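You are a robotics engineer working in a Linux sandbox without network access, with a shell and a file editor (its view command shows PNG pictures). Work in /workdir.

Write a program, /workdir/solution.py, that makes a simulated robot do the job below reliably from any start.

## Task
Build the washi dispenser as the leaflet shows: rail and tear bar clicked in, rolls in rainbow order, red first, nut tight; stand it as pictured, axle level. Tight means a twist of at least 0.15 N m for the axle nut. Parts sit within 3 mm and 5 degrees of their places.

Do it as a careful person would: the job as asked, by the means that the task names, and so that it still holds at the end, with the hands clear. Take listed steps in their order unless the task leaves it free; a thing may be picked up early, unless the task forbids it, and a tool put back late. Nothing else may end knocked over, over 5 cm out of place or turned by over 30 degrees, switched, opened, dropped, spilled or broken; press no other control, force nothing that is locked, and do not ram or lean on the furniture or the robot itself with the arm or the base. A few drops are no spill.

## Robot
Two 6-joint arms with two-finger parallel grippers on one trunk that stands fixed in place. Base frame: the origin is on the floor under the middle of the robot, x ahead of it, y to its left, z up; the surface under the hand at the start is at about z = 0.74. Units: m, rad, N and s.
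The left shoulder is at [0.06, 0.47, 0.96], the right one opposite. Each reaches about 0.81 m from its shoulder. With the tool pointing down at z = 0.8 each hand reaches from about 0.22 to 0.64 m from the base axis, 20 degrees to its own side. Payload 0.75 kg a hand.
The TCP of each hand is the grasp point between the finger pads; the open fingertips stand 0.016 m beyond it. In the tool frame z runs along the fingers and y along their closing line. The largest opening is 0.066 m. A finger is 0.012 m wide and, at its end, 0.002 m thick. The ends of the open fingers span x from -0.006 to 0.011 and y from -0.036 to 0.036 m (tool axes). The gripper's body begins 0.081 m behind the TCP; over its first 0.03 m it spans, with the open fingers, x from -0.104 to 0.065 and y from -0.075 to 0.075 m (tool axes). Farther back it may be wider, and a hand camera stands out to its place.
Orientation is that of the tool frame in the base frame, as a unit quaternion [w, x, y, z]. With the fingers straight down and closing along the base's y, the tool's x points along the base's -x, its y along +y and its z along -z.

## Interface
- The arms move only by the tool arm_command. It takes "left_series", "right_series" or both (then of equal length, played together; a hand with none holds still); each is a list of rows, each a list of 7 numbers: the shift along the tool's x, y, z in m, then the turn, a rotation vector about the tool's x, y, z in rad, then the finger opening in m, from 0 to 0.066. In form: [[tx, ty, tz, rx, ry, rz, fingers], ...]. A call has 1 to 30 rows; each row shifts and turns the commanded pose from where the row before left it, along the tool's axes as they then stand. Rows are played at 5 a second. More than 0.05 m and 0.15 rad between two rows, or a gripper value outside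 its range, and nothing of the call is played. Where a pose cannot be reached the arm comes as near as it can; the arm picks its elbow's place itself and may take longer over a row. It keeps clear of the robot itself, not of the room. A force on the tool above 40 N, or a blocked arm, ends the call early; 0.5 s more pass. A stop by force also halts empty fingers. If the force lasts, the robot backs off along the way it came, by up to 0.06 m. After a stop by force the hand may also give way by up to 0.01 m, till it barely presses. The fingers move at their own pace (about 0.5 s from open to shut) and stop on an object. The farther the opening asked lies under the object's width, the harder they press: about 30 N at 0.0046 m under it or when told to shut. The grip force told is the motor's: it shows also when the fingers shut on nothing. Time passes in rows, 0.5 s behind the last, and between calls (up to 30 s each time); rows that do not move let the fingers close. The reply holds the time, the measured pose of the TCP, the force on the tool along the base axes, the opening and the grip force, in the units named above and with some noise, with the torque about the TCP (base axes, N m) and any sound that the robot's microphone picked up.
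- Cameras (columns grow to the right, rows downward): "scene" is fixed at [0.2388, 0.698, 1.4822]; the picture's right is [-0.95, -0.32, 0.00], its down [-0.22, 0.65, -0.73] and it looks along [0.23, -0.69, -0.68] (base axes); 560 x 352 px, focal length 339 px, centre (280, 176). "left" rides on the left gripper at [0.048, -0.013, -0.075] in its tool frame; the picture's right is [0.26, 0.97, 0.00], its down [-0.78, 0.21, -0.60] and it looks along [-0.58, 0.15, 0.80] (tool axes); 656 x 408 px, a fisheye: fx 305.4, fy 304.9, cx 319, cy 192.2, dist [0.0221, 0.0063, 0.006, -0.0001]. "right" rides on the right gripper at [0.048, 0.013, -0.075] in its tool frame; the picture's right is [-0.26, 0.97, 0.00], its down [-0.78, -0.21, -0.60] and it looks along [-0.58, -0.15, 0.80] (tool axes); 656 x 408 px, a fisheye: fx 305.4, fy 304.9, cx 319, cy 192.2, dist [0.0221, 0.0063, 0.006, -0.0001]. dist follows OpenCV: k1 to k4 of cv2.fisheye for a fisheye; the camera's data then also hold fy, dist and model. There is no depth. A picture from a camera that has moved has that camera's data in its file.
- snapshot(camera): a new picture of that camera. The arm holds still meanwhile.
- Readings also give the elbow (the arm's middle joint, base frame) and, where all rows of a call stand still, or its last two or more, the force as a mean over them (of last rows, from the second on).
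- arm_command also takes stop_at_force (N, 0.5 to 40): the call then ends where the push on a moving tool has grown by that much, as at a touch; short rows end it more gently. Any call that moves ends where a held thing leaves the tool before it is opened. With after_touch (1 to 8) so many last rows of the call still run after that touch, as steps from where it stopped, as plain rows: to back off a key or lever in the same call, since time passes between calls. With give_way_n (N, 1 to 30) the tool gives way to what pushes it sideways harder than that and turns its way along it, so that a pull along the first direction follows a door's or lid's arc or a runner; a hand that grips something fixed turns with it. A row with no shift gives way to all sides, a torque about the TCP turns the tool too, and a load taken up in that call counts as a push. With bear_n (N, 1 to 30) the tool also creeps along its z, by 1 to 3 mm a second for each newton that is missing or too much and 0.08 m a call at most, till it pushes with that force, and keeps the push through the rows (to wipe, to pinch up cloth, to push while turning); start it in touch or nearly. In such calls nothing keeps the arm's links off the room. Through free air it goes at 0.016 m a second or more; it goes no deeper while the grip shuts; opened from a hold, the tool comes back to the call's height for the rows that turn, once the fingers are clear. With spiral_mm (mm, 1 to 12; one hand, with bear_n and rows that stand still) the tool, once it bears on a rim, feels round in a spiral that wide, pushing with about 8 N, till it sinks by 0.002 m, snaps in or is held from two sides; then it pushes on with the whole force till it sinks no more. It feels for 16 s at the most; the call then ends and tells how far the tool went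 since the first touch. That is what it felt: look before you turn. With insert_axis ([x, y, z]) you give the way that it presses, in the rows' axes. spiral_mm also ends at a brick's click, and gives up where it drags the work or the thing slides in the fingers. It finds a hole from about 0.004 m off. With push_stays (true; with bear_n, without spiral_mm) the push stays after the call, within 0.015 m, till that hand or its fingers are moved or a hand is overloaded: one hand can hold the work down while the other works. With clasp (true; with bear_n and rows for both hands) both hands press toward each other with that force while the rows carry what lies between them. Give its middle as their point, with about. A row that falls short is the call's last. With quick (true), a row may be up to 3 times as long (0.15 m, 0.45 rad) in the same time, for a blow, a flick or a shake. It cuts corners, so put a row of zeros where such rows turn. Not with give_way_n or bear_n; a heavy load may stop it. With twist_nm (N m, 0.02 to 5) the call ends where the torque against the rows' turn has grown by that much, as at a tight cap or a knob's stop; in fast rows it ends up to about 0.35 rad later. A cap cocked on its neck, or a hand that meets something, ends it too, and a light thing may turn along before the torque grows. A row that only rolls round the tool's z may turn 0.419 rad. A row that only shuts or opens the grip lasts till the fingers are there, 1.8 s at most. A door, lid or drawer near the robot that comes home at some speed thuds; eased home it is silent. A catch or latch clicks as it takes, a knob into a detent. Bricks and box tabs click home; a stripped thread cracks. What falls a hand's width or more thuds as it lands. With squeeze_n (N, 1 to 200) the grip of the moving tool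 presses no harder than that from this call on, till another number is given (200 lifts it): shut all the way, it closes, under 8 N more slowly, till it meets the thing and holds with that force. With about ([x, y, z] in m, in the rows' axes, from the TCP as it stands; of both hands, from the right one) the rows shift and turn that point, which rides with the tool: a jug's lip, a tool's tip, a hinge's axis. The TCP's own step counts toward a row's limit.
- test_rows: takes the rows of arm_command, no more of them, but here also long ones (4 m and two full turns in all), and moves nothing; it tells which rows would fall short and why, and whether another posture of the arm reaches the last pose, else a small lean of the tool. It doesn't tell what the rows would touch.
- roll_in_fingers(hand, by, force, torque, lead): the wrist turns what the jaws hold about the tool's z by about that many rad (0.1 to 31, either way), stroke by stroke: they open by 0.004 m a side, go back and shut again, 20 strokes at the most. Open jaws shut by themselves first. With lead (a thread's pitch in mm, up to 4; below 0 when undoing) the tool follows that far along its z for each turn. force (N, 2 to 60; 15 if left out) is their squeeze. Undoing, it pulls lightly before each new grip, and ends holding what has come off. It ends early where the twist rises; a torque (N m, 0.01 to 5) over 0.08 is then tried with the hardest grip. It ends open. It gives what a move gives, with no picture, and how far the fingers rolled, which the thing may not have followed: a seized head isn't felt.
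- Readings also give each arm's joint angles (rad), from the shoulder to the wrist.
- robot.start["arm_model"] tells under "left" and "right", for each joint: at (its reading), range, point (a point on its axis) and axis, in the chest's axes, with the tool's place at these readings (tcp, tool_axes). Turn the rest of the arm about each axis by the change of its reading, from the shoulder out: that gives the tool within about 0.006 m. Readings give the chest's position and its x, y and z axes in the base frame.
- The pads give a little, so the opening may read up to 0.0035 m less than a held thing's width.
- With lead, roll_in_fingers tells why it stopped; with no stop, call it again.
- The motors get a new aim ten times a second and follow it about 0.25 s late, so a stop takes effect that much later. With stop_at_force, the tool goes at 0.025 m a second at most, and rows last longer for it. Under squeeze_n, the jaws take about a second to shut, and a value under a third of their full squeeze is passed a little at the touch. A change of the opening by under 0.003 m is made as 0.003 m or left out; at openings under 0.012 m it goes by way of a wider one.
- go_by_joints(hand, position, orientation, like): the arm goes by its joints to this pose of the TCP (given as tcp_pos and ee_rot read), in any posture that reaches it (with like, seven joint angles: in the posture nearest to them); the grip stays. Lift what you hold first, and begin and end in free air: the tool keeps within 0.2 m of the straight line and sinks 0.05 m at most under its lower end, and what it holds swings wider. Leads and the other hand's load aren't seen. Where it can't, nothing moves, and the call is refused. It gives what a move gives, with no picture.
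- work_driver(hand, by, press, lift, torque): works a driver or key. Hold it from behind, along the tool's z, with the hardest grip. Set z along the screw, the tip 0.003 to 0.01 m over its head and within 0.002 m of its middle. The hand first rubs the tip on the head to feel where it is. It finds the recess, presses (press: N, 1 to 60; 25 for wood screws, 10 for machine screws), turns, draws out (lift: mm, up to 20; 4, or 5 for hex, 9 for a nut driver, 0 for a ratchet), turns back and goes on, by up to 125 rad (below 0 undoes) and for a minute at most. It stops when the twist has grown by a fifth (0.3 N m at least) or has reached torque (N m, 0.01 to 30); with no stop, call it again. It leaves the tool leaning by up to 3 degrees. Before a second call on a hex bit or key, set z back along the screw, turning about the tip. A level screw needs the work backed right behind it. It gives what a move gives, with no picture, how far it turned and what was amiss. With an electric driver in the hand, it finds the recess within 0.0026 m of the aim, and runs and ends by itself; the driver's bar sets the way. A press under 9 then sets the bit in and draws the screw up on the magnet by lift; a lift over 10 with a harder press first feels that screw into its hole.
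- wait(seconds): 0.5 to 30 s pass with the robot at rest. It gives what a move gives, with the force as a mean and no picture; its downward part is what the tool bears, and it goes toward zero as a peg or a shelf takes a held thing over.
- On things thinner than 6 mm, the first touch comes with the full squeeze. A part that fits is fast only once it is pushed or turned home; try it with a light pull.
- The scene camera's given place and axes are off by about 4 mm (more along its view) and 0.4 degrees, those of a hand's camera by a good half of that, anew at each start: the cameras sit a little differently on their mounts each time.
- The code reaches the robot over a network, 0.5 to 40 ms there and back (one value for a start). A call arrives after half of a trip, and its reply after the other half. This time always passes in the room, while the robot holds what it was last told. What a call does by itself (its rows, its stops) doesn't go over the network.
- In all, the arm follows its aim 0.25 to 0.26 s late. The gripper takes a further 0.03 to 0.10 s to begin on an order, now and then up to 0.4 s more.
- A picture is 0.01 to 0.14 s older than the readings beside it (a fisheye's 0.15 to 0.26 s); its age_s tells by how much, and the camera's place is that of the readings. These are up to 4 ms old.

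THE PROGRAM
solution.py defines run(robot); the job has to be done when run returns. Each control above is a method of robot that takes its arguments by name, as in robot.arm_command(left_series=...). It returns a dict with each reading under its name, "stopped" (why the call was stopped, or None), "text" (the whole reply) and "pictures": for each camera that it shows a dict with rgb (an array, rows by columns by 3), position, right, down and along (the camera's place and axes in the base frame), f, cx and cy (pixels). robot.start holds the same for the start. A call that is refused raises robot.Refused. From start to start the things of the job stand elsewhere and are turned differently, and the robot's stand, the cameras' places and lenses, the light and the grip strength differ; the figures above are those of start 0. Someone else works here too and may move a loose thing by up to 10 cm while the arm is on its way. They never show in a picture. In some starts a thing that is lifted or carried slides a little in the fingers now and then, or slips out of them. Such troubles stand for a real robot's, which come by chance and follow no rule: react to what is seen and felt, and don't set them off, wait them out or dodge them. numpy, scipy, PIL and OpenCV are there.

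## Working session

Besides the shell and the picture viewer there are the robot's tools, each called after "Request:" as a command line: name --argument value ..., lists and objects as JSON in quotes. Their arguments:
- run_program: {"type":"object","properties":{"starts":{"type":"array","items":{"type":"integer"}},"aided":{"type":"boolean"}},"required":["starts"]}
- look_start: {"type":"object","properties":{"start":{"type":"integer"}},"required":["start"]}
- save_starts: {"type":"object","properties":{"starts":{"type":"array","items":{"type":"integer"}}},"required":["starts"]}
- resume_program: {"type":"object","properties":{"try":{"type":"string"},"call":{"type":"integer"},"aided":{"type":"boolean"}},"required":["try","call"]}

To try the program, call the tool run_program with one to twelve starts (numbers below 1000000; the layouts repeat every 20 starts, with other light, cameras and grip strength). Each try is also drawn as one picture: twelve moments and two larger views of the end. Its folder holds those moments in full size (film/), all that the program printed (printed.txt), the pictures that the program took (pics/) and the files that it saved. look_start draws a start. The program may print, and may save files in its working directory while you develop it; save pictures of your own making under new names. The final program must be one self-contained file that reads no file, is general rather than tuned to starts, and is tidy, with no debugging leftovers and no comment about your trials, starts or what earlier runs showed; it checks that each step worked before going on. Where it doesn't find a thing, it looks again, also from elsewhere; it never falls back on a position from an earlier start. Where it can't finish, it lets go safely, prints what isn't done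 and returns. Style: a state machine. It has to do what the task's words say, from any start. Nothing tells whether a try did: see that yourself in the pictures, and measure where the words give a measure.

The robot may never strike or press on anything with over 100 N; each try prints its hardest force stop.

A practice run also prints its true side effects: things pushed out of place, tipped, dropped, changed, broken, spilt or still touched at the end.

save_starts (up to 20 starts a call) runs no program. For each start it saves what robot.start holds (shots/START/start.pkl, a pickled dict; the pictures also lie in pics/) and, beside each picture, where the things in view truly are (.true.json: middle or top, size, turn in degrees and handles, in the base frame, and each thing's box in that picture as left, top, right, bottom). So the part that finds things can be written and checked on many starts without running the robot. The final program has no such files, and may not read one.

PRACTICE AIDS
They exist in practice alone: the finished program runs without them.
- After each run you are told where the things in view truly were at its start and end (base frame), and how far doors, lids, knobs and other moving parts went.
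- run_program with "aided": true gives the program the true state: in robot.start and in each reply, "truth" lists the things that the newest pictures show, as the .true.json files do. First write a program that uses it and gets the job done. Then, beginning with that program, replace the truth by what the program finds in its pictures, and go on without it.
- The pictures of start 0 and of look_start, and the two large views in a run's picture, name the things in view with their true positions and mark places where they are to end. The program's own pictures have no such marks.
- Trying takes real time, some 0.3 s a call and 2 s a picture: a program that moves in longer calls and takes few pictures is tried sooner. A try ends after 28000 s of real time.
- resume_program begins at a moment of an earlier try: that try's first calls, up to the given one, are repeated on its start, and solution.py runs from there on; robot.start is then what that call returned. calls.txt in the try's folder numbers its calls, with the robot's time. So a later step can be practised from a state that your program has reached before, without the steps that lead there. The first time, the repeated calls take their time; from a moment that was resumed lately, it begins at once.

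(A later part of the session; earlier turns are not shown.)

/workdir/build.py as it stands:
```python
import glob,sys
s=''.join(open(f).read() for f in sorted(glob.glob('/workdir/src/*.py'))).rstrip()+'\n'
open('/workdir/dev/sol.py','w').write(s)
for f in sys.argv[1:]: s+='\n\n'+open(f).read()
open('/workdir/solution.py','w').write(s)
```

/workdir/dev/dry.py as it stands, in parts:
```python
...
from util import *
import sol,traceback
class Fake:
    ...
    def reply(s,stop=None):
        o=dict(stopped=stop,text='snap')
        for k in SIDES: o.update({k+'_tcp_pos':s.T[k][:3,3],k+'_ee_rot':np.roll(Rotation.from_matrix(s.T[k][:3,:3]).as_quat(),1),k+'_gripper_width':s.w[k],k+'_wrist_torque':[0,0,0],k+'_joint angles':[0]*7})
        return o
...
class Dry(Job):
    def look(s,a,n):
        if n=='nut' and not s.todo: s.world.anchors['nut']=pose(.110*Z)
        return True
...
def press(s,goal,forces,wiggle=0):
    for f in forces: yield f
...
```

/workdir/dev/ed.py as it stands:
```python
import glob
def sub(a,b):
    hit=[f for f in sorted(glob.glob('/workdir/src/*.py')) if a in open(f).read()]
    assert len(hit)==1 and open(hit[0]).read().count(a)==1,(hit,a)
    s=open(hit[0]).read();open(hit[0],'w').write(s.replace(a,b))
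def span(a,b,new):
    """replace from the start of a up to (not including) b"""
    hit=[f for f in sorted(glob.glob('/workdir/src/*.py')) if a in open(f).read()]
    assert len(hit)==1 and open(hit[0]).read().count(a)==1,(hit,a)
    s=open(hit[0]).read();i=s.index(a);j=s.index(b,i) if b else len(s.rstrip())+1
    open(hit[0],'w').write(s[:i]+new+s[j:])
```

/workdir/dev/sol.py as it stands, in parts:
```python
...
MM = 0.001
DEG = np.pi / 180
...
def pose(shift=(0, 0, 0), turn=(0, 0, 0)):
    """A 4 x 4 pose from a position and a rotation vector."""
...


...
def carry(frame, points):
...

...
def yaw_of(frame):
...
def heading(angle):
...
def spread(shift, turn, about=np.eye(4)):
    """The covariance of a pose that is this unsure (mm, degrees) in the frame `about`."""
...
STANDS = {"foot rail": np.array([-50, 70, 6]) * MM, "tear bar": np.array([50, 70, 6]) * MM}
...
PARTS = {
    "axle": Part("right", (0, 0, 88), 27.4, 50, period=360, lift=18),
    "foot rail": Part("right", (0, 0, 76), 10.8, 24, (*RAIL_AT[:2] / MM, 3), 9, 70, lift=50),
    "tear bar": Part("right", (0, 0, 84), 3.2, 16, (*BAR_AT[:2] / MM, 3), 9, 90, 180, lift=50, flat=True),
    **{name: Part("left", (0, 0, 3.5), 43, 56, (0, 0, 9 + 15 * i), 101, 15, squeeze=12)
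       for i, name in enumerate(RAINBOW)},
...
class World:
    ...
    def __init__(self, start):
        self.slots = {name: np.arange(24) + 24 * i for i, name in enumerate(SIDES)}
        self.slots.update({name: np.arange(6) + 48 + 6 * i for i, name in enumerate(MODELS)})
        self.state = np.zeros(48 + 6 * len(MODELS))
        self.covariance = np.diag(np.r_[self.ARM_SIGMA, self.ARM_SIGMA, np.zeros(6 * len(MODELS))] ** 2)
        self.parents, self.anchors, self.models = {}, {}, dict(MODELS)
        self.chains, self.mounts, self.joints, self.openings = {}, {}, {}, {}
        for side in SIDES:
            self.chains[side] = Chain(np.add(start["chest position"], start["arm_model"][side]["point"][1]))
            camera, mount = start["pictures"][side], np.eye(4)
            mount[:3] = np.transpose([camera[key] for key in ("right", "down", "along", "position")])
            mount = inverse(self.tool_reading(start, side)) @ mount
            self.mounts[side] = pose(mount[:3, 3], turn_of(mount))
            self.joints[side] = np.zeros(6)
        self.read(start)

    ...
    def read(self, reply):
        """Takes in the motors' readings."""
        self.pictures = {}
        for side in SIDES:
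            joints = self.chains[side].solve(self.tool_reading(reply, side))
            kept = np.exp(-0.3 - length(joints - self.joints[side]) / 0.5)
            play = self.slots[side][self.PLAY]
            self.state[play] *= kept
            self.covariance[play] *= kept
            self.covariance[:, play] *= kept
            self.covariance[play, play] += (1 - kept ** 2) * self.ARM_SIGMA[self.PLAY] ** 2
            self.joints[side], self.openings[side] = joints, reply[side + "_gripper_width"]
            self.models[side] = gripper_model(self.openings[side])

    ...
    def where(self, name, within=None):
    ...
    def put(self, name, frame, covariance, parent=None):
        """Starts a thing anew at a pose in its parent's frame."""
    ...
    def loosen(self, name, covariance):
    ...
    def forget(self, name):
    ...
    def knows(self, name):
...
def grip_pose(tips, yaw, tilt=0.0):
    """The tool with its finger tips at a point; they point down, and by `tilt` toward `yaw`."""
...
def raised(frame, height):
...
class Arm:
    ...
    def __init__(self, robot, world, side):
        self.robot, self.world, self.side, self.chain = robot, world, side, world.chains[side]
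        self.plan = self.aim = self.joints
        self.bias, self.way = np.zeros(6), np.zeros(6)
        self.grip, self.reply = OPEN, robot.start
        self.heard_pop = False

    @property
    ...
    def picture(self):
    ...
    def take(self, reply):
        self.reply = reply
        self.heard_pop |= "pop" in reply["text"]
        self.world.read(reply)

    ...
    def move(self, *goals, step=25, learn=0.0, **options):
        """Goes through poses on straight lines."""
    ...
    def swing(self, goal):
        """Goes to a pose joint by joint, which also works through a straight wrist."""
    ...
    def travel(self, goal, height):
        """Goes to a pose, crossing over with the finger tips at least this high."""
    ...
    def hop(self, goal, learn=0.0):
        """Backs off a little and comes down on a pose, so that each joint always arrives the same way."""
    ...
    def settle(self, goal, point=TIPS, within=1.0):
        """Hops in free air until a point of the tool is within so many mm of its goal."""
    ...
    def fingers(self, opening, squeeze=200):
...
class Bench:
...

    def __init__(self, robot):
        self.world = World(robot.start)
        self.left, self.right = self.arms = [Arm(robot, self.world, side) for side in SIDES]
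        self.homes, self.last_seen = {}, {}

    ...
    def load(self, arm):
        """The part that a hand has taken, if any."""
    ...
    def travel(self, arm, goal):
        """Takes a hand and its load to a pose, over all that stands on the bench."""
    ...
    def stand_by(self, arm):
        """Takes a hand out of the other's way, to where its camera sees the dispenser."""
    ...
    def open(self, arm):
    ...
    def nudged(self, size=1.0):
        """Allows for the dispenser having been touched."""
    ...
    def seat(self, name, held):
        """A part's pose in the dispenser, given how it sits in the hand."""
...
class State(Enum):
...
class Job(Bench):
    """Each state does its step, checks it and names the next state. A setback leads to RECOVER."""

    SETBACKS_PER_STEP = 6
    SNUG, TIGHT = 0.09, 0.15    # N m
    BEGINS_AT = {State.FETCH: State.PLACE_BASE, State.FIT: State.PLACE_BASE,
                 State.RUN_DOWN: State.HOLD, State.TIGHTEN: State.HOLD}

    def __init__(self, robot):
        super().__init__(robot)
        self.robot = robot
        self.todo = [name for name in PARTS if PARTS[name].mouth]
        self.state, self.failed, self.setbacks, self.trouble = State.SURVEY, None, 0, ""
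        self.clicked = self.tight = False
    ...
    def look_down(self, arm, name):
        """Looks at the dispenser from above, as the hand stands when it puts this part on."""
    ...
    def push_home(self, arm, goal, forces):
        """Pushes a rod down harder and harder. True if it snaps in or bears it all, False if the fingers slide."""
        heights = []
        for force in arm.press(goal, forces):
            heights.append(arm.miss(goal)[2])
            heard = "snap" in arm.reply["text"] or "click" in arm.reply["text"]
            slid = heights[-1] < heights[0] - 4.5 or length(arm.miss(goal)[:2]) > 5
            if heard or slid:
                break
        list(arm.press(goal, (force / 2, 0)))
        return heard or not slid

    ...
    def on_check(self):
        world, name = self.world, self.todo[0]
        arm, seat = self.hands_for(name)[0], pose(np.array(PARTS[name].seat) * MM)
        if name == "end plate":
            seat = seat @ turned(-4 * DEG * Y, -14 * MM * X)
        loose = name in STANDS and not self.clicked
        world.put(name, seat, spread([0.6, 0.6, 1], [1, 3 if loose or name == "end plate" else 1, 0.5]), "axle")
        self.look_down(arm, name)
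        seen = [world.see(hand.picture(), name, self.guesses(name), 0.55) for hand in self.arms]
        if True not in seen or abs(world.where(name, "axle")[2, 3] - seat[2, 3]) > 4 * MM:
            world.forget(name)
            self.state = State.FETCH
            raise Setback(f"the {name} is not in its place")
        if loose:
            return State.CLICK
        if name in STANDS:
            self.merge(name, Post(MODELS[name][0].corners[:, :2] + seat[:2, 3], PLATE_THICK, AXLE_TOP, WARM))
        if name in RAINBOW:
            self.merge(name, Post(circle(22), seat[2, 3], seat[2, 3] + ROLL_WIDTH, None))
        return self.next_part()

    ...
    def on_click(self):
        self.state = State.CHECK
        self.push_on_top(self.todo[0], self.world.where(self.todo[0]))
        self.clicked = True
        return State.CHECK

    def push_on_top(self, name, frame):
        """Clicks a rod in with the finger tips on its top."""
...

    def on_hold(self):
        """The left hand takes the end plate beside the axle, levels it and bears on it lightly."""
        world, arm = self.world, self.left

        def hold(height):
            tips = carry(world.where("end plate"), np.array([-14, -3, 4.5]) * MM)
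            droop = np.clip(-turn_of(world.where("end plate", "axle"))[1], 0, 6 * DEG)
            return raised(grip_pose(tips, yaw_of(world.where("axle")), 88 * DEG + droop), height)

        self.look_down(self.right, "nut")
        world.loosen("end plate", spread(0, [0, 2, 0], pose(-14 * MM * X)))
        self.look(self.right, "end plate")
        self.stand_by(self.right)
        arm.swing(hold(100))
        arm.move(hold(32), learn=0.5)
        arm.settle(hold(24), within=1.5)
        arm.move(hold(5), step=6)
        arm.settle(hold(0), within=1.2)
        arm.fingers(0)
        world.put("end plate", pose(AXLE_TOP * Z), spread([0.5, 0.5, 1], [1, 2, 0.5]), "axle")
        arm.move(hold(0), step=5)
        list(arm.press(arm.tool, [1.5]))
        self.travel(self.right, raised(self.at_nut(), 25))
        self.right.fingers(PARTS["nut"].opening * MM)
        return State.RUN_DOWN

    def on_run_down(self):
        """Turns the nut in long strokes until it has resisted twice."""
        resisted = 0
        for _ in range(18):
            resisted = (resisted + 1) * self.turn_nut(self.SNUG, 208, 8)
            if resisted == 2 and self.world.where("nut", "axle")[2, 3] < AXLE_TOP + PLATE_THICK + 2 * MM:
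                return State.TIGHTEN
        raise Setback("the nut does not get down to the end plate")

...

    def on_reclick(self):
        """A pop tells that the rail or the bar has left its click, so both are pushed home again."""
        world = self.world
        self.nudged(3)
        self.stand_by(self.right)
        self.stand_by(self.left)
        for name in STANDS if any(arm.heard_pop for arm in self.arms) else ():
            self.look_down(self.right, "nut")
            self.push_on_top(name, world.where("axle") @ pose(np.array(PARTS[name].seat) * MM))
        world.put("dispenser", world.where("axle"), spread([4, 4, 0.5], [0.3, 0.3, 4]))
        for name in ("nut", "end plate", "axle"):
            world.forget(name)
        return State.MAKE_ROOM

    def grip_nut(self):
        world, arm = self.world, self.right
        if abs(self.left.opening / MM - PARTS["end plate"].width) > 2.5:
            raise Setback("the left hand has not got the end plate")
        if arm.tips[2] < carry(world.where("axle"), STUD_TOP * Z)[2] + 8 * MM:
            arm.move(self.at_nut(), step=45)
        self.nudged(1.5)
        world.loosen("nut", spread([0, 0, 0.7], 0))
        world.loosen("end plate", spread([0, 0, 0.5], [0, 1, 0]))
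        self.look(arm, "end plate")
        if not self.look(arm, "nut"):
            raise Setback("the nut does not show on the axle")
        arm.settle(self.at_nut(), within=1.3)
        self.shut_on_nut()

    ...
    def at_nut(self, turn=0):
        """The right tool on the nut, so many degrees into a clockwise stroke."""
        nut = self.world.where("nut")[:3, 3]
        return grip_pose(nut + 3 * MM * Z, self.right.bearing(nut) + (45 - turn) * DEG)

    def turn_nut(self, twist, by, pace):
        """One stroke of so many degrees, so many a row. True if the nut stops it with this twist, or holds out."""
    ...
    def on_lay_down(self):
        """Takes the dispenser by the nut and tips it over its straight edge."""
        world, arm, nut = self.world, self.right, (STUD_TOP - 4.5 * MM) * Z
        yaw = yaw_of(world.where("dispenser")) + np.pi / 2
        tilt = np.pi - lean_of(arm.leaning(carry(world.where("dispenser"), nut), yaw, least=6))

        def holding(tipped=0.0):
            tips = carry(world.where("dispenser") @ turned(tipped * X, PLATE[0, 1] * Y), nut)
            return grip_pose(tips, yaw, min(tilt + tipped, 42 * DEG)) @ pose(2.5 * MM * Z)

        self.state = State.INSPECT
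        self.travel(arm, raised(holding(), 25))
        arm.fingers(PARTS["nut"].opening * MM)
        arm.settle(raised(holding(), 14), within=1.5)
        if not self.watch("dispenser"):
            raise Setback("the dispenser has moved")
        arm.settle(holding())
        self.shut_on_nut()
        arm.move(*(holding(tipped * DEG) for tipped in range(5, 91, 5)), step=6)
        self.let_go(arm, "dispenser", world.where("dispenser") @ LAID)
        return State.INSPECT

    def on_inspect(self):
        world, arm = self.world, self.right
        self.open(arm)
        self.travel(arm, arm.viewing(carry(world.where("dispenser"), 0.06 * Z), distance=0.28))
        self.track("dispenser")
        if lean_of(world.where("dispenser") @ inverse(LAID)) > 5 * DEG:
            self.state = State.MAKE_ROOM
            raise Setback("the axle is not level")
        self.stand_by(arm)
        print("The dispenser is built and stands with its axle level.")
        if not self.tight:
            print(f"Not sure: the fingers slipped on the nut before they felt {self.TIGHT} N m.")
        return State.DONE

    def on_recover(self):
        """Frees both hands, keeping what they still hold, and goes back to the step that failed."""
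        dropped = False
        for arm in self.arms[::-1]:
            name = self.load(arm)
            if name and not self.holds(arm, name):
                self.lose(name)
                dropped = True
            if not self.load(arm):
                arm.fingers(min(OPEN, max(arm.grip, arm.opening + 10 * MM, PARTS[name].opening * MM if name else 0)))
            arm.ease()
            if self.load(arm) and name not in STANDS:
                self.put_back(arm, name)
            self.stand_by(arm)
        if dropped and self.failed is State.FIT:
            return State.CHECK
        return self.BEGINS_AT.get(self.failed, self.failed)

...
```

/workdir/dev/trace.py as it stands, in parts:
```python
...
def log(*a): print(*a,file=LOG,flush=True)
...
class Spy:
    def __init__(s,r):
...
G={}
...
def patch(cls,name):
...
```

```bash
cd /workdir; cd dev; python3 - <<'E'
from ed import *
sub("        self.heard_pop = False\n","")
sub("        self.heard_pop |= \"pop\" in reply[\"text\"]\n","")
sub('''        self.chains, self.mounts, self.joints, self.openings = {}, {}, {}, {}
''','''        self.chains, self.mounts, self.joints, self.openings = {}, {}, {}, {}
        self.clicks = 0
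''')
sub('''        """Takes in the motors' readings."""
        self.pictures = {}
''','''        """Takes in the motors' readings, and counts the fits that are heard to snap in and to pop out."""
        self.pictures = {}
        self.clicks += ("snap" in reply["text"]) - ("pop" in reply["text"])
''')
span("    def on_hold(self):","    def on_run_down",'''    def on_hold(self):
        """The left hand comes down round the end plate, takes it beside the axle and bears on it lightly."""
        world, arm = self.world, self.left

        def hold(height):
            tips = carry(world.where("end plate"), np.array([-9, -3, 4.5]) * MM)
            return raised(grip_pose(tips, yaw_of(world.where("axle")), 87 * DEG), height)

        self.look_down(self.right, "nut")
        self.stand_by(self.right)
        arm.swing(hold(100))
        arm.move(hold(32), learn=0.5)
        arm.settle(hold(24), within=1.5)
        arm.move(hold(5), step=6)
        arm.settle(hold(0), within=1.2)
        arm.fingers(0)
        list(arm.press(arm.tool, [2.5]))
        self.travel(self.right, raised(self.at_nut(), 25))
        self.right.fingers(PARTS["nut"].opening * MM)
        return State.RUN_DOWN

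''')
sub("self.turn_nut(self.SNUG, 208, 8)","self.turn_nut(self.SNUG, 200, 8)")
sub("if resisted == 2 and","if resisted >= 2 and")
sub("(45 - turn) * DEG","(37 - turn) * DEG")
span("    def on_reclick(self):","        world.put(\"dispenser\"",'''    def on_reclick(self):
        """If the bar or the rail has popped out of its click, draws it back and pushes it home again."""
        world = self.world
        self.nudged(3)
        self.stand_by(self.right)
        self.stand_by(self.left)
        for name, *grasp in (("tear bar", self.left, (-47, 3, 76), 0, 78), ("foot rail", self.right, (-38, -15, 45), 90, 45)):
            if world.clicks < len(STANDS):
                self.draw_back(*grasp)
                self.look_down(self.right, "nut")
                self.push_on_top(name, world.where("axle") @ pose(np.array(PARTS[name].seat) * MM))
''')
sub('''    def grip_nut(self):
''','''    def draw_back(self, arm, tips, facing, tilt):
        """Reaches in under the end plate, takes a rod and lifts it a little."""
        self.look_down(self.right, "nut")
        self.stand_by(self.right)
        goal = self.world.where("axle") @ grip_pose(np.array(tips) * MM, facing * DEG, tilt * DEG)
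        outside = pose(-45 * MM * heading(yaw_of(self.world.where("axle")) + facing * DEG)) @ goal
        arm.swing(raised(outside, 120))
        arm.fingers(24 * MM)
        arm.move(raised(outside, 8), learn=0.5)
        arm.settle(outside, within=1.5)
        try:
            arm.move(goal, step=6)
            arm.settle(goal, within=1.2)
            arm.fingers(0)
            arm.move(raised(goal, 4), step=1)
        finally:
            arm.fingers(24 * MM)
            arm.move(outside, step=6)
        self.nudged(3)

    def grip_nut(self):
''')
span("    BEGINS_AT = {","    def __init__(self, robot):\n        super",'''    BEGINS_AT = {State.FETCH: State.PLACE_BASE, State.FIT: State.PLACE_BASE, State.CLICK: State.CHECK,
                 State.RUN_DOWN: State.HOLD, State.TIGHTEN: State.HOLD, State.LAY_DOWN: State.INSPECT}

''')
sub('''        self.state = State.CHECK
        self.push_on_top''','''        self.push_on_top''')
sub('''        self.state = State.INSPECT
''','')
sub('''        if True not in seen or abs(world.where(name, "axle")[2, 3] - seat[2, 3]) > 4 * MM:
            world.forget(name)
            self.state = State.FETCH
''','''        if True not in seen or not -8 * MM < world.where(name, "axle")[2, 3] - seat[2, 3] < 4 * MM:
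            world.forget(name)
''')
sub('''        if dropped and self.failed is State.FIT:
            return State.CHECK
''','''        if self.todo and not self.world.knows(self.todo[0]):
            if self.failed is State.CHECK:
                return State.PLACE_BASE
            if self.failed is (State.FIT if dropped else State.FETCH):
                return State.CHECK
''')
sub('''            print(f"Not sure: the fingers slipped on the nut before they felt {self.TIGHT} N m.")
''','''            print(f"Not sure: the fingers slipped on the nut before they felt {self.TIGHT} N m.")
        if world.clicks < len(STANDS):
            print("Not sure: by their sounds, the rail and the bar are not both clicked in.")
''')
sub('''        heights = []
''','''        heights, clicks = [], self.world.clicks
''')
sub('''            heard = "snap" in arm.reply["text"] or "click" in arm.reply["text"]
''','''            heard = self.world.clicks > clicks
''')
E
python3 - <<'E'
import pickle
s=pickle.load(open('/workdir/shots/7/start.pkl','rb'));print(list(s)); print('snap' in s['text'],'pop' in s['text'], s['text'][-300:])
E
cat > opt.py <<'E'
MOST=3
def state(tag):
    s=G['spy'];o=s.last
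    log('EXP',s.n,tag,*[(s.raw[k]['foot_top_z'],s.raw[k]['tilt']) for k in('axle','end plate','foot rail','tear bar')])
@patch(Arm,'fingers')
def _(old,s,w,*a,**k):
    if G['job'].state is State.RECLICK and s.grip==0: G['job'].right.picture();G['job'].left.picture();state('drawn')
    old(s,w,*a,**k)
@patch(Job,'shut_on_nut')
def _(old,s):
    old(s)
    if not G.get('probe'):
        G['probe']=1
        for nm,row in(('fwd',[0,0,.002]),('down',[.002,0,0])):
            log('EXP probe',nm,G['spy'].r.test_rows(left_series=[row+[0,0,0,0]]*20)['text'][:260])
def STOP(job):
    w,arm=job.world,job.right
    if job.todo[:1]==['red']: job.todo=['end plate','nut']
    def peek(tag):
        job.left.picture();state(tag)
    if job.state in(State.RECLICK,State.MAKE_ROOM): peek(job.state.name+' clicks %d'%w.clicks)
    if job.state is State.RECLICK: w.clicks=0
    if job.state is State.HOLD and not G.get('done'):
        G['done']=1
        for x,y in((-12,-25),(-40,14))*2:
            job.nudged(3);job.look_down(arm,'nut');w.loosen('end plate',spread([0,0,1],[2,2,0]));job.look(arm,'end plate')
            A=w.where('end plate');g=grip_pose(carry(A,[x*MM,y*MM,.009]),yaw_of(A)+np.pi)
            job.travel(arm,raised(g,20));arm.fingers(.003);arm.settle(raised(g,6),within=2);arm.hop(g)
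            for f in arm.press(g,(3,8,14,20,26)):
                if w.clicks<2: break
            list(arm.press(g,(5,0)));arm.move(raised(g,30))
            if w.clicks<2: break
        job.nudged(3);w.loosen('end plate',spread([0,0,1],[2,2,0]))
    return job.state is State.MAKE_ROOM
E
cd ..; python3 build.py; cd dev; sed -i "s/text='snap')/text='snap' if s.job and s.job.state is State.FIT and s.job.world.clicks<int(os.environ.get('CL',2)) else '')/; s/^import sol,traceback/import sol,traceback,os/" dry.py; CL=0 python3 dry.py 0 7; cd ..;python3 build.py dev/trace.py dev/opt.py
```

```text
['stopped', 'text', 'clock', 'left_tcp_pos', 'left_ee_rot', 'left_force', 'left_wrist_torque', 'left_gripper_width', 'left_grip_force', 'left_joint angles', 'left_elbow', 'right_tcp_pos', 'right_ee_rot', 'right_force', 'right_wrist_torque', 'right_gripper_width', 'right_grip_force', 'right_joint angles', 'right_elbow', 'chest position', 'chest axes', 'pictures', 'arm_model']
False False wrist_torque: [0.05, -0.04, -0.04]
right_gripper_width: 0.066
right_grip_force: 0.1
right_joint angles: [0.925, 0.386, 0.0, 1.108, 0.002, 1.67, 0.918]
right_elbow: [0.1609, -0.3359, 1.2162]
chest position: [0.0001, -0.0001, 0.96]
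chest axes: [[1.0, 0.0004, 0.0], [-0.0004, 1.0, 0.0], [0.0, 0.0, 1.0]]
0 [ 0.41 -0.03] 341 2641 14s ax12 fo12 te20 re16 or16 ye16 gr16 bl16 pu16 en0 nu4 di36 j5 -1.11 RECLICK low 0.04 RECLICK j3 0.62 FETCH:end j6 0.3 RUN_DOWN j4 1.57 RECLICK -dq -0.37 FETCH:end gap 0.01 TIGHTEN body 0.22 SURVEY:fo
7 [ 0.33 -0.03] 341 2674 12s ax0 fo0 te8 re8 or4 ye8 gr8 bl8 pu4 en0 nu0 di16 j5 -1.24 RECLICK low 0.04 RECLICK j3 0.77 LAY_DOWN j6 0.3 RUN_DOWN j4 1.57 RECLICK -dq -0.27 FETCH:end gap 0.01 TIGHTEN body 0.15 RECLICK
```

```bash
cd /workdir; ls; ls src dev; wc -l src/*.py; cat dev/opt.py
```

```text
build.py
dev
old
pics
runs
shots
solution.py
src
start0
view
dev:
a.py
an1.py
an10.py
an2.py
an3.py
an4.py
an5.py
an6.py
an7.py
an8.py
an9.py
base0.py
ckraw.py
d1.py
d2.py
dry.py
e1.py
e2.py
e3.py
e4.py
ed.py
harness.py
kin.py
kq.py
lg.sh
mj.py
mont.py
opt.py
poses1.pkl
poses13.pkl
poses7.pkl
sol.py
sum.py
t1.py
tab.py
tab2.py
tq.py
tq2.py
trace.py
util.py
vis0.py

src:
00_head.py
10_models.py
20_vision.py
25_search.py
30_arm.py
40_bench.py
50_job.py
  142 src/00_head.py
  236 src/10_models.py
  330 src/20_vision.py
   42 src/25_search.py
  209 src/30_arm.py
  329 src/40_bench.py
  386 src/50_job.py
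 1674 total
MOST=3
def state(tag):
    s=G['spy'];o=s.last
    log('EXP',s.n,tag,*[(s.raw[k]['foot_top_z'],s.raw[k]['tilt']) for k in('axle','end plate','foot rail','tear bar')])
@patch(Arm,'fingers')
def _(old,s,w,*a,**k):
    if G['job'].state is State.RECLICK and s.grip==0: G['job'].right.picture();G['job'].left.picture();state('drawn')
    old(s,w,*a,**k)
@patch(Job,'shut_on_nut')
def _(old,s):
    old(s)
    if not G.get('probe'):
        G['probe']=1
        for nm,row in(('fwd',[0,0,.002]),('down',[.002,0,0])):
            log('EXP probe',nm,G['spy'].r.test_rows(left_series=[row+[0,0,0,0]]*20)['text'][:260])
def STOP(job):
    w,arm=job.world,job.right
    if job.todo[:1]==['red']: job.todo=['end plate','nut']
    def peek(tag):
        job.left.picture();state(tag)
    if job.state in(State.RECLICK,State.MAKE_ROOM): peek(job.state.name+' clicks %d'%w.clicks)
    if job.state is State.RECLICK: w.clicks=0
    if job.state is State.HOLD and not G.get('done'):
        G['done']=1
        for x,y in((-12,-25),(-40,14))*2:
            job.nudged(3);job.look_down(arm,'nut');w.loosen('end plate',spread([0,0,1],[2,2,0]));job.look(arm,'end plate')
            A=w.where('end plate');g=grip_pose(carry(A,[x*MM,y*MM,.009]),yaw_of(A)+np.pi)
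            job.travel(arm,raised(g,20));arm.fingers(.003);arm.settle(raised(g,6),within=2);arm.hop(g)
            for f in arm.press(g,(3,8,14,20,26)):
                if w.clicks<2: break
            list(arm.press(g,(5,0)));arm.move(raised(g,30))
            if w.clicks<2: break
        job.nudged(3);w.loosen('end plate',spread([0,0,1],[2,2,0]))
    return job.state is State.MAKE_ROOM
```

```bash
cd /workdir; cat src/50_job.py
```

```text
# ------------------------------------------------------------- state machine

class State(Enum):
    SURVEY = "find the parts"
    PLACE_BASE = "stand the axle between the arms"
    FETCH = "take the next part"
    FIT = "put the part in its place"
    CHECK = "see that the part is in its place"
    CLICK = "click the part in"
    HOLD = "hold the dispenser"
    RUN_DOWN = "run the nut down"
    TIGHTEN = "tighten the nut"
    RECLICK = "click in again what has popped out"
    MAKE_ROOM = "set the dispenser where it has room to be tipped"
    LAY_DOWN = "stand the dispenser with its axle level"
    INSPECT = "see that the dispenser stands as pictured"
    RECOVER = "get the hands free"
    GIVE_UP = "let go"
    DONE = "done"


class Job(Bench):
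    """Each state does its step, checks it and names the next state. A setback leads to RECOVER."""

    SETBACKS_PER_STEP = 6
    SNUG, TIGHT = 0.09, 0.15    # N m
    BEGINS_AT = {State.FETCH: State.PLACE_BASE, State.FIT: State.PLACE_BASE, State.CLICK: State.CHECK,
                 State.RUN_DOWN: State.HOLD, State.TIGHTEN: State.HOLD, State.LAY_DOWN: State.INSPECT}

    def __init__(self, robot):
        super().__init__(robot)
        self.robot = robot
        self.todo = [name for name in PARTS if PARTS[name].mouth]
        self.state, self.failed, self.setbacks, self.trouble = State.SURVEY, None, 0, ""
        self.clicked = self.tight = False

    def run(self):
        while self.state is not State.DONE:
            self.step()

    def step(self):
        try:
            self.state = getattr(self, "on_" + self.state.name.lower())()
        except (Setback, self.robot.Refused) as trouble:
            self.setbacks, self.trouble = self.setbacks + 1, str(trouble)
            if self.state is not State.RECOVER:
                self.failed = self.state
            self.state = State.RECOVER if self.setbacks <= self.SETBACKS_PER_STEP else State.GIVE_UP

    def next_part(self):
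        self.todo.pop(0)
        self.setbacks = 0
        return State.PLACE_BASE if self.todo else State.HOLD

    def on_survey(self):
        """Finds the trays, learns the arms' errors from several views of them, and finds the parts."""
        for arm, tray in zip(self.arms, TRAYS):
            self.world.see_fingers(arm.picture())
            self.find_tray(arm, tray)
        for arm, tray in zip(self.arms[::-1], TRAYS[::-1]):
            for turn, tilt, distance in ((0, 0, 0.34), (60, 0, 0.34), (-60, 0, 0.34), (0, -22, 0.28), (0, 14, 0.4)):
                self.travel(arm, arm.viewing(self.world.where(tray)[:3, 3], turn, tilt, distance, 0))
                self.look(arm, tray)
            self.stand_by(arm)
            self.look(arm, tray)
        self.last_seen["axle"] = self.site(ahead=0.1)[:3, 3]
        self.homes.update({name: self.world.where("parts tray") @ pose(at) for name, at in STANDS.items()})
        for name in (*RAINBOW, "axle", *STANDS, "end plate", "nut"):
            if not self.world.knows(name):
                self.find(name)
        return State.PLACE_BASE

    def find_tray(self, arm, tray):
        world, guess = self.world, np.r_[0.42, 0.55 * arm.chain.shoulder[1], TABLE]
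        for turn in (0, 30, -30, None):
            frames = matches(arm.picture(), world.camera(arm.side)[0], MODELS[tray], np.eye(4),
                             np.arange(-120, -59, 6) * DEG, TABLE, 8 * MM, most=3)
            guesses = [(frame, spread([20, 20, 0.2], [0.05, 0.05, 5])) for frame in frames if frame[1, 3] * guess[1] > 0]
            world.put(tray, pose(guess), spread(0, 0))
            if world.see(arm.picture(), tray, guesses, 0.6, reach=40):
                return
            if turn is not None:
                self.travel(arm, arm.viewing(guess, turn, distance=0.4))
        raise Setback(f"the {tray} is nowhere to be seen")

    def on_place_base(self):
        """Brings the axle within the reach of both arms, its plate's sockets toward the left one."""
        if RAINBOW[-1] in self.todo and self.load(self.right) in (None, "axle"):
            self.shift("axle", self.FACING)
        return State.FETCH

    def on_fetch(self):
        name = self.todo[0]
        arm = self.hands_for(name)[0]
        if not self.holds(arm, name):
            if name == "end plate":
                self.look_down(arm, name)
            self.fetch(name, lambda grasp: self.over_seat(name, inverse(grasp), 125))
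        return State.FIT

    def look_down(self, arm, name):
        """Looks at the dispenser from above, as the hand stands when it puts this part on."""
        base = self.world.where("axle")
        yaw = yaw_of(base) + PARTS[name].facing * DEG
        self.stand_by(self.hands_for(name)[1])
        self.open(arm)
        self.travel(arm, grip_pose(carry(base, (*np.array(PARTS[name].seat[:2]) * MM, 0.155)) - 0.03 * heading(yaw), yaw))
        self.nudged()
        if not self.track("axle"):
            raise Setback("the dispenser has moved")

    def on_fit(self):
        name = self.todo[0]
        arm, part = self.hands_for(name)[0], PARTS[name]
        self.thread(arm, name)
        held = self.world.where(name, arm.side)
        if name in RAINBOW:
            tools = [self.over_seat(name, held, height) for height in range(max(part.seat[2] + 3, 57), 91, 3)]
            arm.move(next((tool for tool in tools if self.clearance(tool, part.opening) > 2), tools[-1]), step=6)
        elif name == "end plate":
            self.lower_plate(arm, held)
        elif name in STANDS:
            self.clicked = self.push_home(arm, arm.tool, (3, 8, 12, 15, 18))
        else:
            list(arm.press(arm.planned, [3.5]))
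        self.let_go(arm, name, self.seat(name, held), "axle")
        return State.CHECK

    def push_home(self, arm, goal, forces):
        """Pushes a rod down harder and harder. True if it snaps in or bears it all, False if the fingers slide."""
        heights, clicks = [], self.world.clicks
        for force in arm.press(goal, forces):
            heights.append(arm.miss(goal)[2])
            heard = self.world.clicks > clicks
            slid = heights[-1] < heights[0] - 4.5 or length(arm.miss(goal)[:2]) > 5
            if heard or slid:
                break
        list(arm.press(goal, (force / 2, 0)))
        return heard or not slid

    def lower_plate(self, arm, held):
        """Turns the end plate to and fro on the stud until it sinks over the rail and the bar."""
        tops = (SOCKET_FLOOR + ROD_LENGTH) / MM
        arm.move(self.over_seat("end plate", held, tops + 2), step=2)
        for wiggle in (0, 1.5, 1.5, 3, 3):
            if arm.sink(self.over_seat("end plate", held, tops), 2.5, 7, wiggle) > 4:
                return
        raise Setback("the end plate does not go over the rail and the bar")

    def on_check(self):
        world, name = self.world, self.todo[0]
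        arm, seat = self.hands_for(name)[0], pose(np.array(PARTS[name].seat) * MM)
        if name == "end plate":
            seat = seat @ turned(-4 * DEG * Y, -14 * MM * X)
        loose = name in STANDS and not self.clicked
        world.put(name, seat, spread([0.6, 0.6, 1], [1, 3 if loose or name == "end plate" else 1, 0.5]), "axle")
        self.look_down(arm, name)
        seen = [world.see(hand.picture(), name, self.guesses(name), 0.55) for hand in self.arms]
        if True not in seen or not -8 * MM < world.where(name, "axle")[2, 3] - seat[2, 3] < 4 * MM:
            world.forget(name)
            raise Setback(f"the {name} is not in its place")
        if loose:
            return State.CLICK
        if name in STANDS:
            self.merge(name, Post(MODELS[name][0].corners[:, :2] + seat[:2, 3], PLATE_THICK, AXLE_TOP, WARM))
        if name in RAINBOW:
            self.merge(name, Post(circle(22), seat[2, 3], seat[2, 3] + ROLL_WIDTH, None))
        return self.next_part()

    def merge(self, name, *shapes):
        """From now on a part counts as a piece of the dispenser."""
        self.world.models["axle"] = [*self.world.models["axle"], *shapes]
        self.world.forget(name)

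    def on_click(self):
        self.push_on_top(self.todo[0], self.world.where(self.todo[0]))
        self.clicked = True
        return State.CHECK

    def push_on_top(self, name, frame):
        """Clicks a rod in with the finger tips on its top."""
        arm = self.right
        goal = arm.leaning(carry(frame, ROD_LENGTH * Z), yaw_of(self.world.where("axle")) + np.pi)
        self.travel(arm, raised(goal, 14))
        arm.fingers(3 * MM)
        arm.settle(raised(goal, 6))
        if arm.sink(goal, 2.5, 4) > 4:
            raise Setback(f"the fingers miss the top of the {name}")
        if not self.push_home(arm, goal, range(5, 27, 3)):
            raise Setback(f"the {name} does not click in")

    def on_hold(self):
        """The left hand comes down round the end plate, takes it beside the axle and bears on it lightly."""
        world, arm = self.world, self.left

        def hold(height):
            tips = carry(world.where("end plate"), np.array([-9, -3, 4.5]) * MM)
            return raised(grip_pose(tips, yaw_of(world.where("axle")), 87 * DEG), height)

        self.look_down(self.right, "nut")
        self.stand_by(self.right)
        arm.swing(hold(100))
        arm.move(hold(32), learn=0.5)
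        arm.settle(hold(24), within=1.5)
        arm.move(hold(5), step=6)
        arm.settle(hold(0), within=1.2)
        arm.fingers(0)
        list(arm.press(arm.tool, [2.5]))
        self.travel(self.right, raised(self.at_nut(), 25))
        self.right.fingers(PARTS["nut"].opening * MM)
        return State.RUN_DOWN

    def on_run_down(self):
        """Turns the nut in long strokes until it has resisted twice."""
        resisted = 0
        for _ in range(18):
            resisted = (resisted + 1) * self.turn_nut(self.SNUG, 200, 8)
            if resisted >= 2 and self.world.where("nut", "axle")[2, 3] < AXLE_TOP + PLATE_THICK + 2 * MM:
                return State.TIGHTEN
        raise Setback("the nut does not get down to the end plate")

    def on_tighten(self):
        """Turns the nut in short strokes until it is felt to be tight, and then as hard as the fingers can."""
        self.tight = any(self.turn_nut(self.TIGHT, 48, 4) for _ in range(6))
        for _ in range(2):
            self.turn_nut(2 * self.TIGHT, 48, 4)
        self.setbacks = 0
        return State.RECLICK

    def on_reclick(self):
        """If the bar or the rail has popped out of its click, draws it back and pushes it home again."""
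        world = self.world
        self.nudged(3)
        self.stand_by(self.right)
        self.stand_by(self.left)
        for name, *grasp in (("tear bar", self.left, (-47, 3, 76), 0, 78), ("foot rail", self.right, (-38, -15, 45), 90, 45)):
            if world.clicks < len(STANDS):
                self.draw_back(*grasp)
                self.look_down(self.right, "nut")
                self.push_on_top(name, world.where("axle") @ pose(np.array(PARTS[name].seat) * MM))
        world.put("dispenser", world.where("axle"), spread([4, 4, 0.5], [0.3, 0.3, 4]))
        for name in ("nut", "end plate", "axle"):
            world.forget(name)
        return State.MAKE_ROOM

    def draw_back(self, arm, tips, facing, tilt):
        """Reaches in under the end plate, takes a rod and lifts it a little."""
        self.look_down(self.right, "nut")
        self.stand_by(self.right)
        goal = self.world.where("axle") @ grip_pose(np.array(tips) * MM, facing * DEG, tilt * DEG)
        outside = pose(-45 * MM * heading(yaw_of(self.world.where("axle")) + facing * DEG)) @ goal
        arm.swing(raised(outside, 120))
        arm.fingers(24 * MM)
        arm.move(raised(outside, 8), learn=0.5)
        arm.settle(outside, within=1.5)
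        try:
            arm.move(goal, step=6)
            arm.settle(goal, within=1.2)
            arm.fingers(0)
            arm.move(raised(goal, 4), step=1)
        finally:
            arm.fingers(24 * MM)
            arm.move(outside, step=6)
        self.nudged(3)

    def grip_nut(self):
        world, arm = self.world, self.right
        if abs(self.left.opening / MM - PARTS["end plate"].width) > 2.5:
            raise Setback("the left hand has not got the end plate")
        if arm.tips[2] < carry(world.where("axle"), STUD_TOP * Z)[2] + 8 * MM:
            arm.move(self.at_nut(), step=45)
        self.nudged(1.5)
        world.loosen("nut", spread([0, 0, 0.7], 0))
        world.loosen("end plate", spread([0, 0, 0.5], [0, 1, 0]))
        self.look(arm, "end plate")
        if not self.look(arm, "nut"):
            raise Setback("the nut does not show on the axle")
        arm.settle(self.at_nut(), within=1.3)
        self.shut_on_nut()

    def shut_on_nut(self):
        self.right.fingers(0)
        if abs(self.right.opening / MM - PARTS["nut"].width) > 2:
            raise Setback("the nut is not in the fingers")

    def at_nut(self, turn=0):
        """The right tool on the nut, so many degrees into a clockwise stroke."""
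        nut = self.world.where("nut")[:3, 3]
        return grip_pose(nut + 3 * MM * Z, self.right.bearing(nut) + (37 - turn) * DEG)

    def turn_nut(self, twist, by, pace):
        """One stroke of so many degrees, so many a row. True if the nut stops it with this twist, or holds out."""
        self.grip_nut()
        resisted = False
        try:
            self.right.move(*map(self.at_nut, range(pace, by + 1, pace)), step=45, twist_nm=twist)
        except Setback as stop:
            slipped = "left the tool" in str(stop)
            resisted = "torque grew" in str(stop) or slipped and twist <= self.SNUG
            if not (resisted or slipped):
                raise
        self.right.fingers((PARTS["nut"].opening + 6) * MM)
        return resisted

    def on_make_room(self):
        self.shift("dispenser", -90 * DEG, 0.11, np.vstack([PLATE, PLATE[:2] - [0, STUD_TOP]]))
        return State.LAY_DOWN

    def on_lay_down(self):
        """Takes the dispenser by the nut and tips it over its straight edge."""
        world, arm, nut = self.world, self.right, (STUD_TOP - 4.5 * MM) * Z
        yaw = yaw_of(world.where("dispenser")) + np.pi / 2
        tilt = np.pi - lean_of(arm.leaning(carry(world.where("dispenser"), nut), yaw, least=6))

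        def holding(tipped=0.0):
            tips = carry(world.where("dispenser") @ turned(tipped * X, PLATE[0, 1] * Y), nut)
            return grip_pose(tips, yaw, min(tilt + tipped, 42 * DEG)) @ pose(2.5 * MM * Z)

        self.travel(arm, raised(holding(), 25))
        arm.fingers(PARTS["nut"].opening * MM)
        arm.settle(raised(holding(), 14), within=1.5)
        if not self.watch("dispenser"):
            raise Setback("the dispenser has moved")
        arm.settle(holding())
        self.shut_on_nut()
        arm.move(*(holding(tipped * DEG) for tipped in range(5, 91, 5)), step=6)
        self.let_go(arm, "dispenser", world.where("dispenser") @ LAID)
        return State.INSPECT

    def on_inspect(self):
        world, arm = self.world, self.right
        self.open(arm)
        self.travel(arm, arm.viewing(carry(world.where("dispenser"), 0.06 * Z), distance=0.28))
        self.track("dispenser")
        if lean_of(world.where("dispenser") @ inverse(LAID)) > 5 * DEG:
            self.state = State.MAKE_ROOM
            raise Setback("the axle is not level")
        self.stand_by(arm)
        print("The dispenser is built and stands with its axle level.")
        if not self.tight:
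            print(f"Not sure: the fingers slipped on the nut before they felt {self.TIGHT} N m.")
        if world.clicks < len(STANDS):
            print("Not sure: by their sounds, the rail and the bar are not both clicked in.")
        return State.DONE

    def on_recover(self):
        """Frees both hands, keeping what they still hold, and goes back to the step that failed."""
        dropped = False
        for arm in self.arms[::-1]:
            name = self.load(arm)
            if name and not self.holds(arm, name):
                self.lose(name)
                dropped = True
            if not self.load(arm):
                arm.fingers(min(OPEN, max(arm.grip, arm.opening + 10 * MM, PARTS[name].opening * MM if name else 0)))
            arm.ease()
            if self.load(arm) and name not in STANDS:
                self.put_back(arm, name)
            self.stand_by(arm)
        if self.todo and not self.world.knows(self.todo[0]):
            if self.failed is State.CHECK:
                return State.PLACE_BASE
            if self.failed is (State.FIT if dropped else State.FETCH):
                return State.CHECK
        return self.BEGINS_AT.get(self.failed, self.failed)

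    def on_give_up(self):
        """Puts back what the hands hold, takes them away and tells what is left to do."""
        for arm in self.arms[::-1]:
            name = self.load(arm)
            try:
                if name and self.holds(arm, name):
                    self.put_back(arm, name)
                else:
                    arm.fingers(min(OPEN, arm.opening + 10 * MM))
                self.stand_by(arm)
            except (Setback, self.robot.Refused) as trouble:
                print(f"The {arm.side} hand stays where it is: {trouble}.")
        left = [f"fit the {name}" for name in self.todo] + [State.TIGHTEN.value] * (not self.tight)
        print(f"Could not {self.failed.value}: {self.trouble}.")
        print(f"Not done: {', '.join(left + [State.LAY_DOWN.value])}.")
        return State.DONE


def run(robot):
    Job(robot).run()
```

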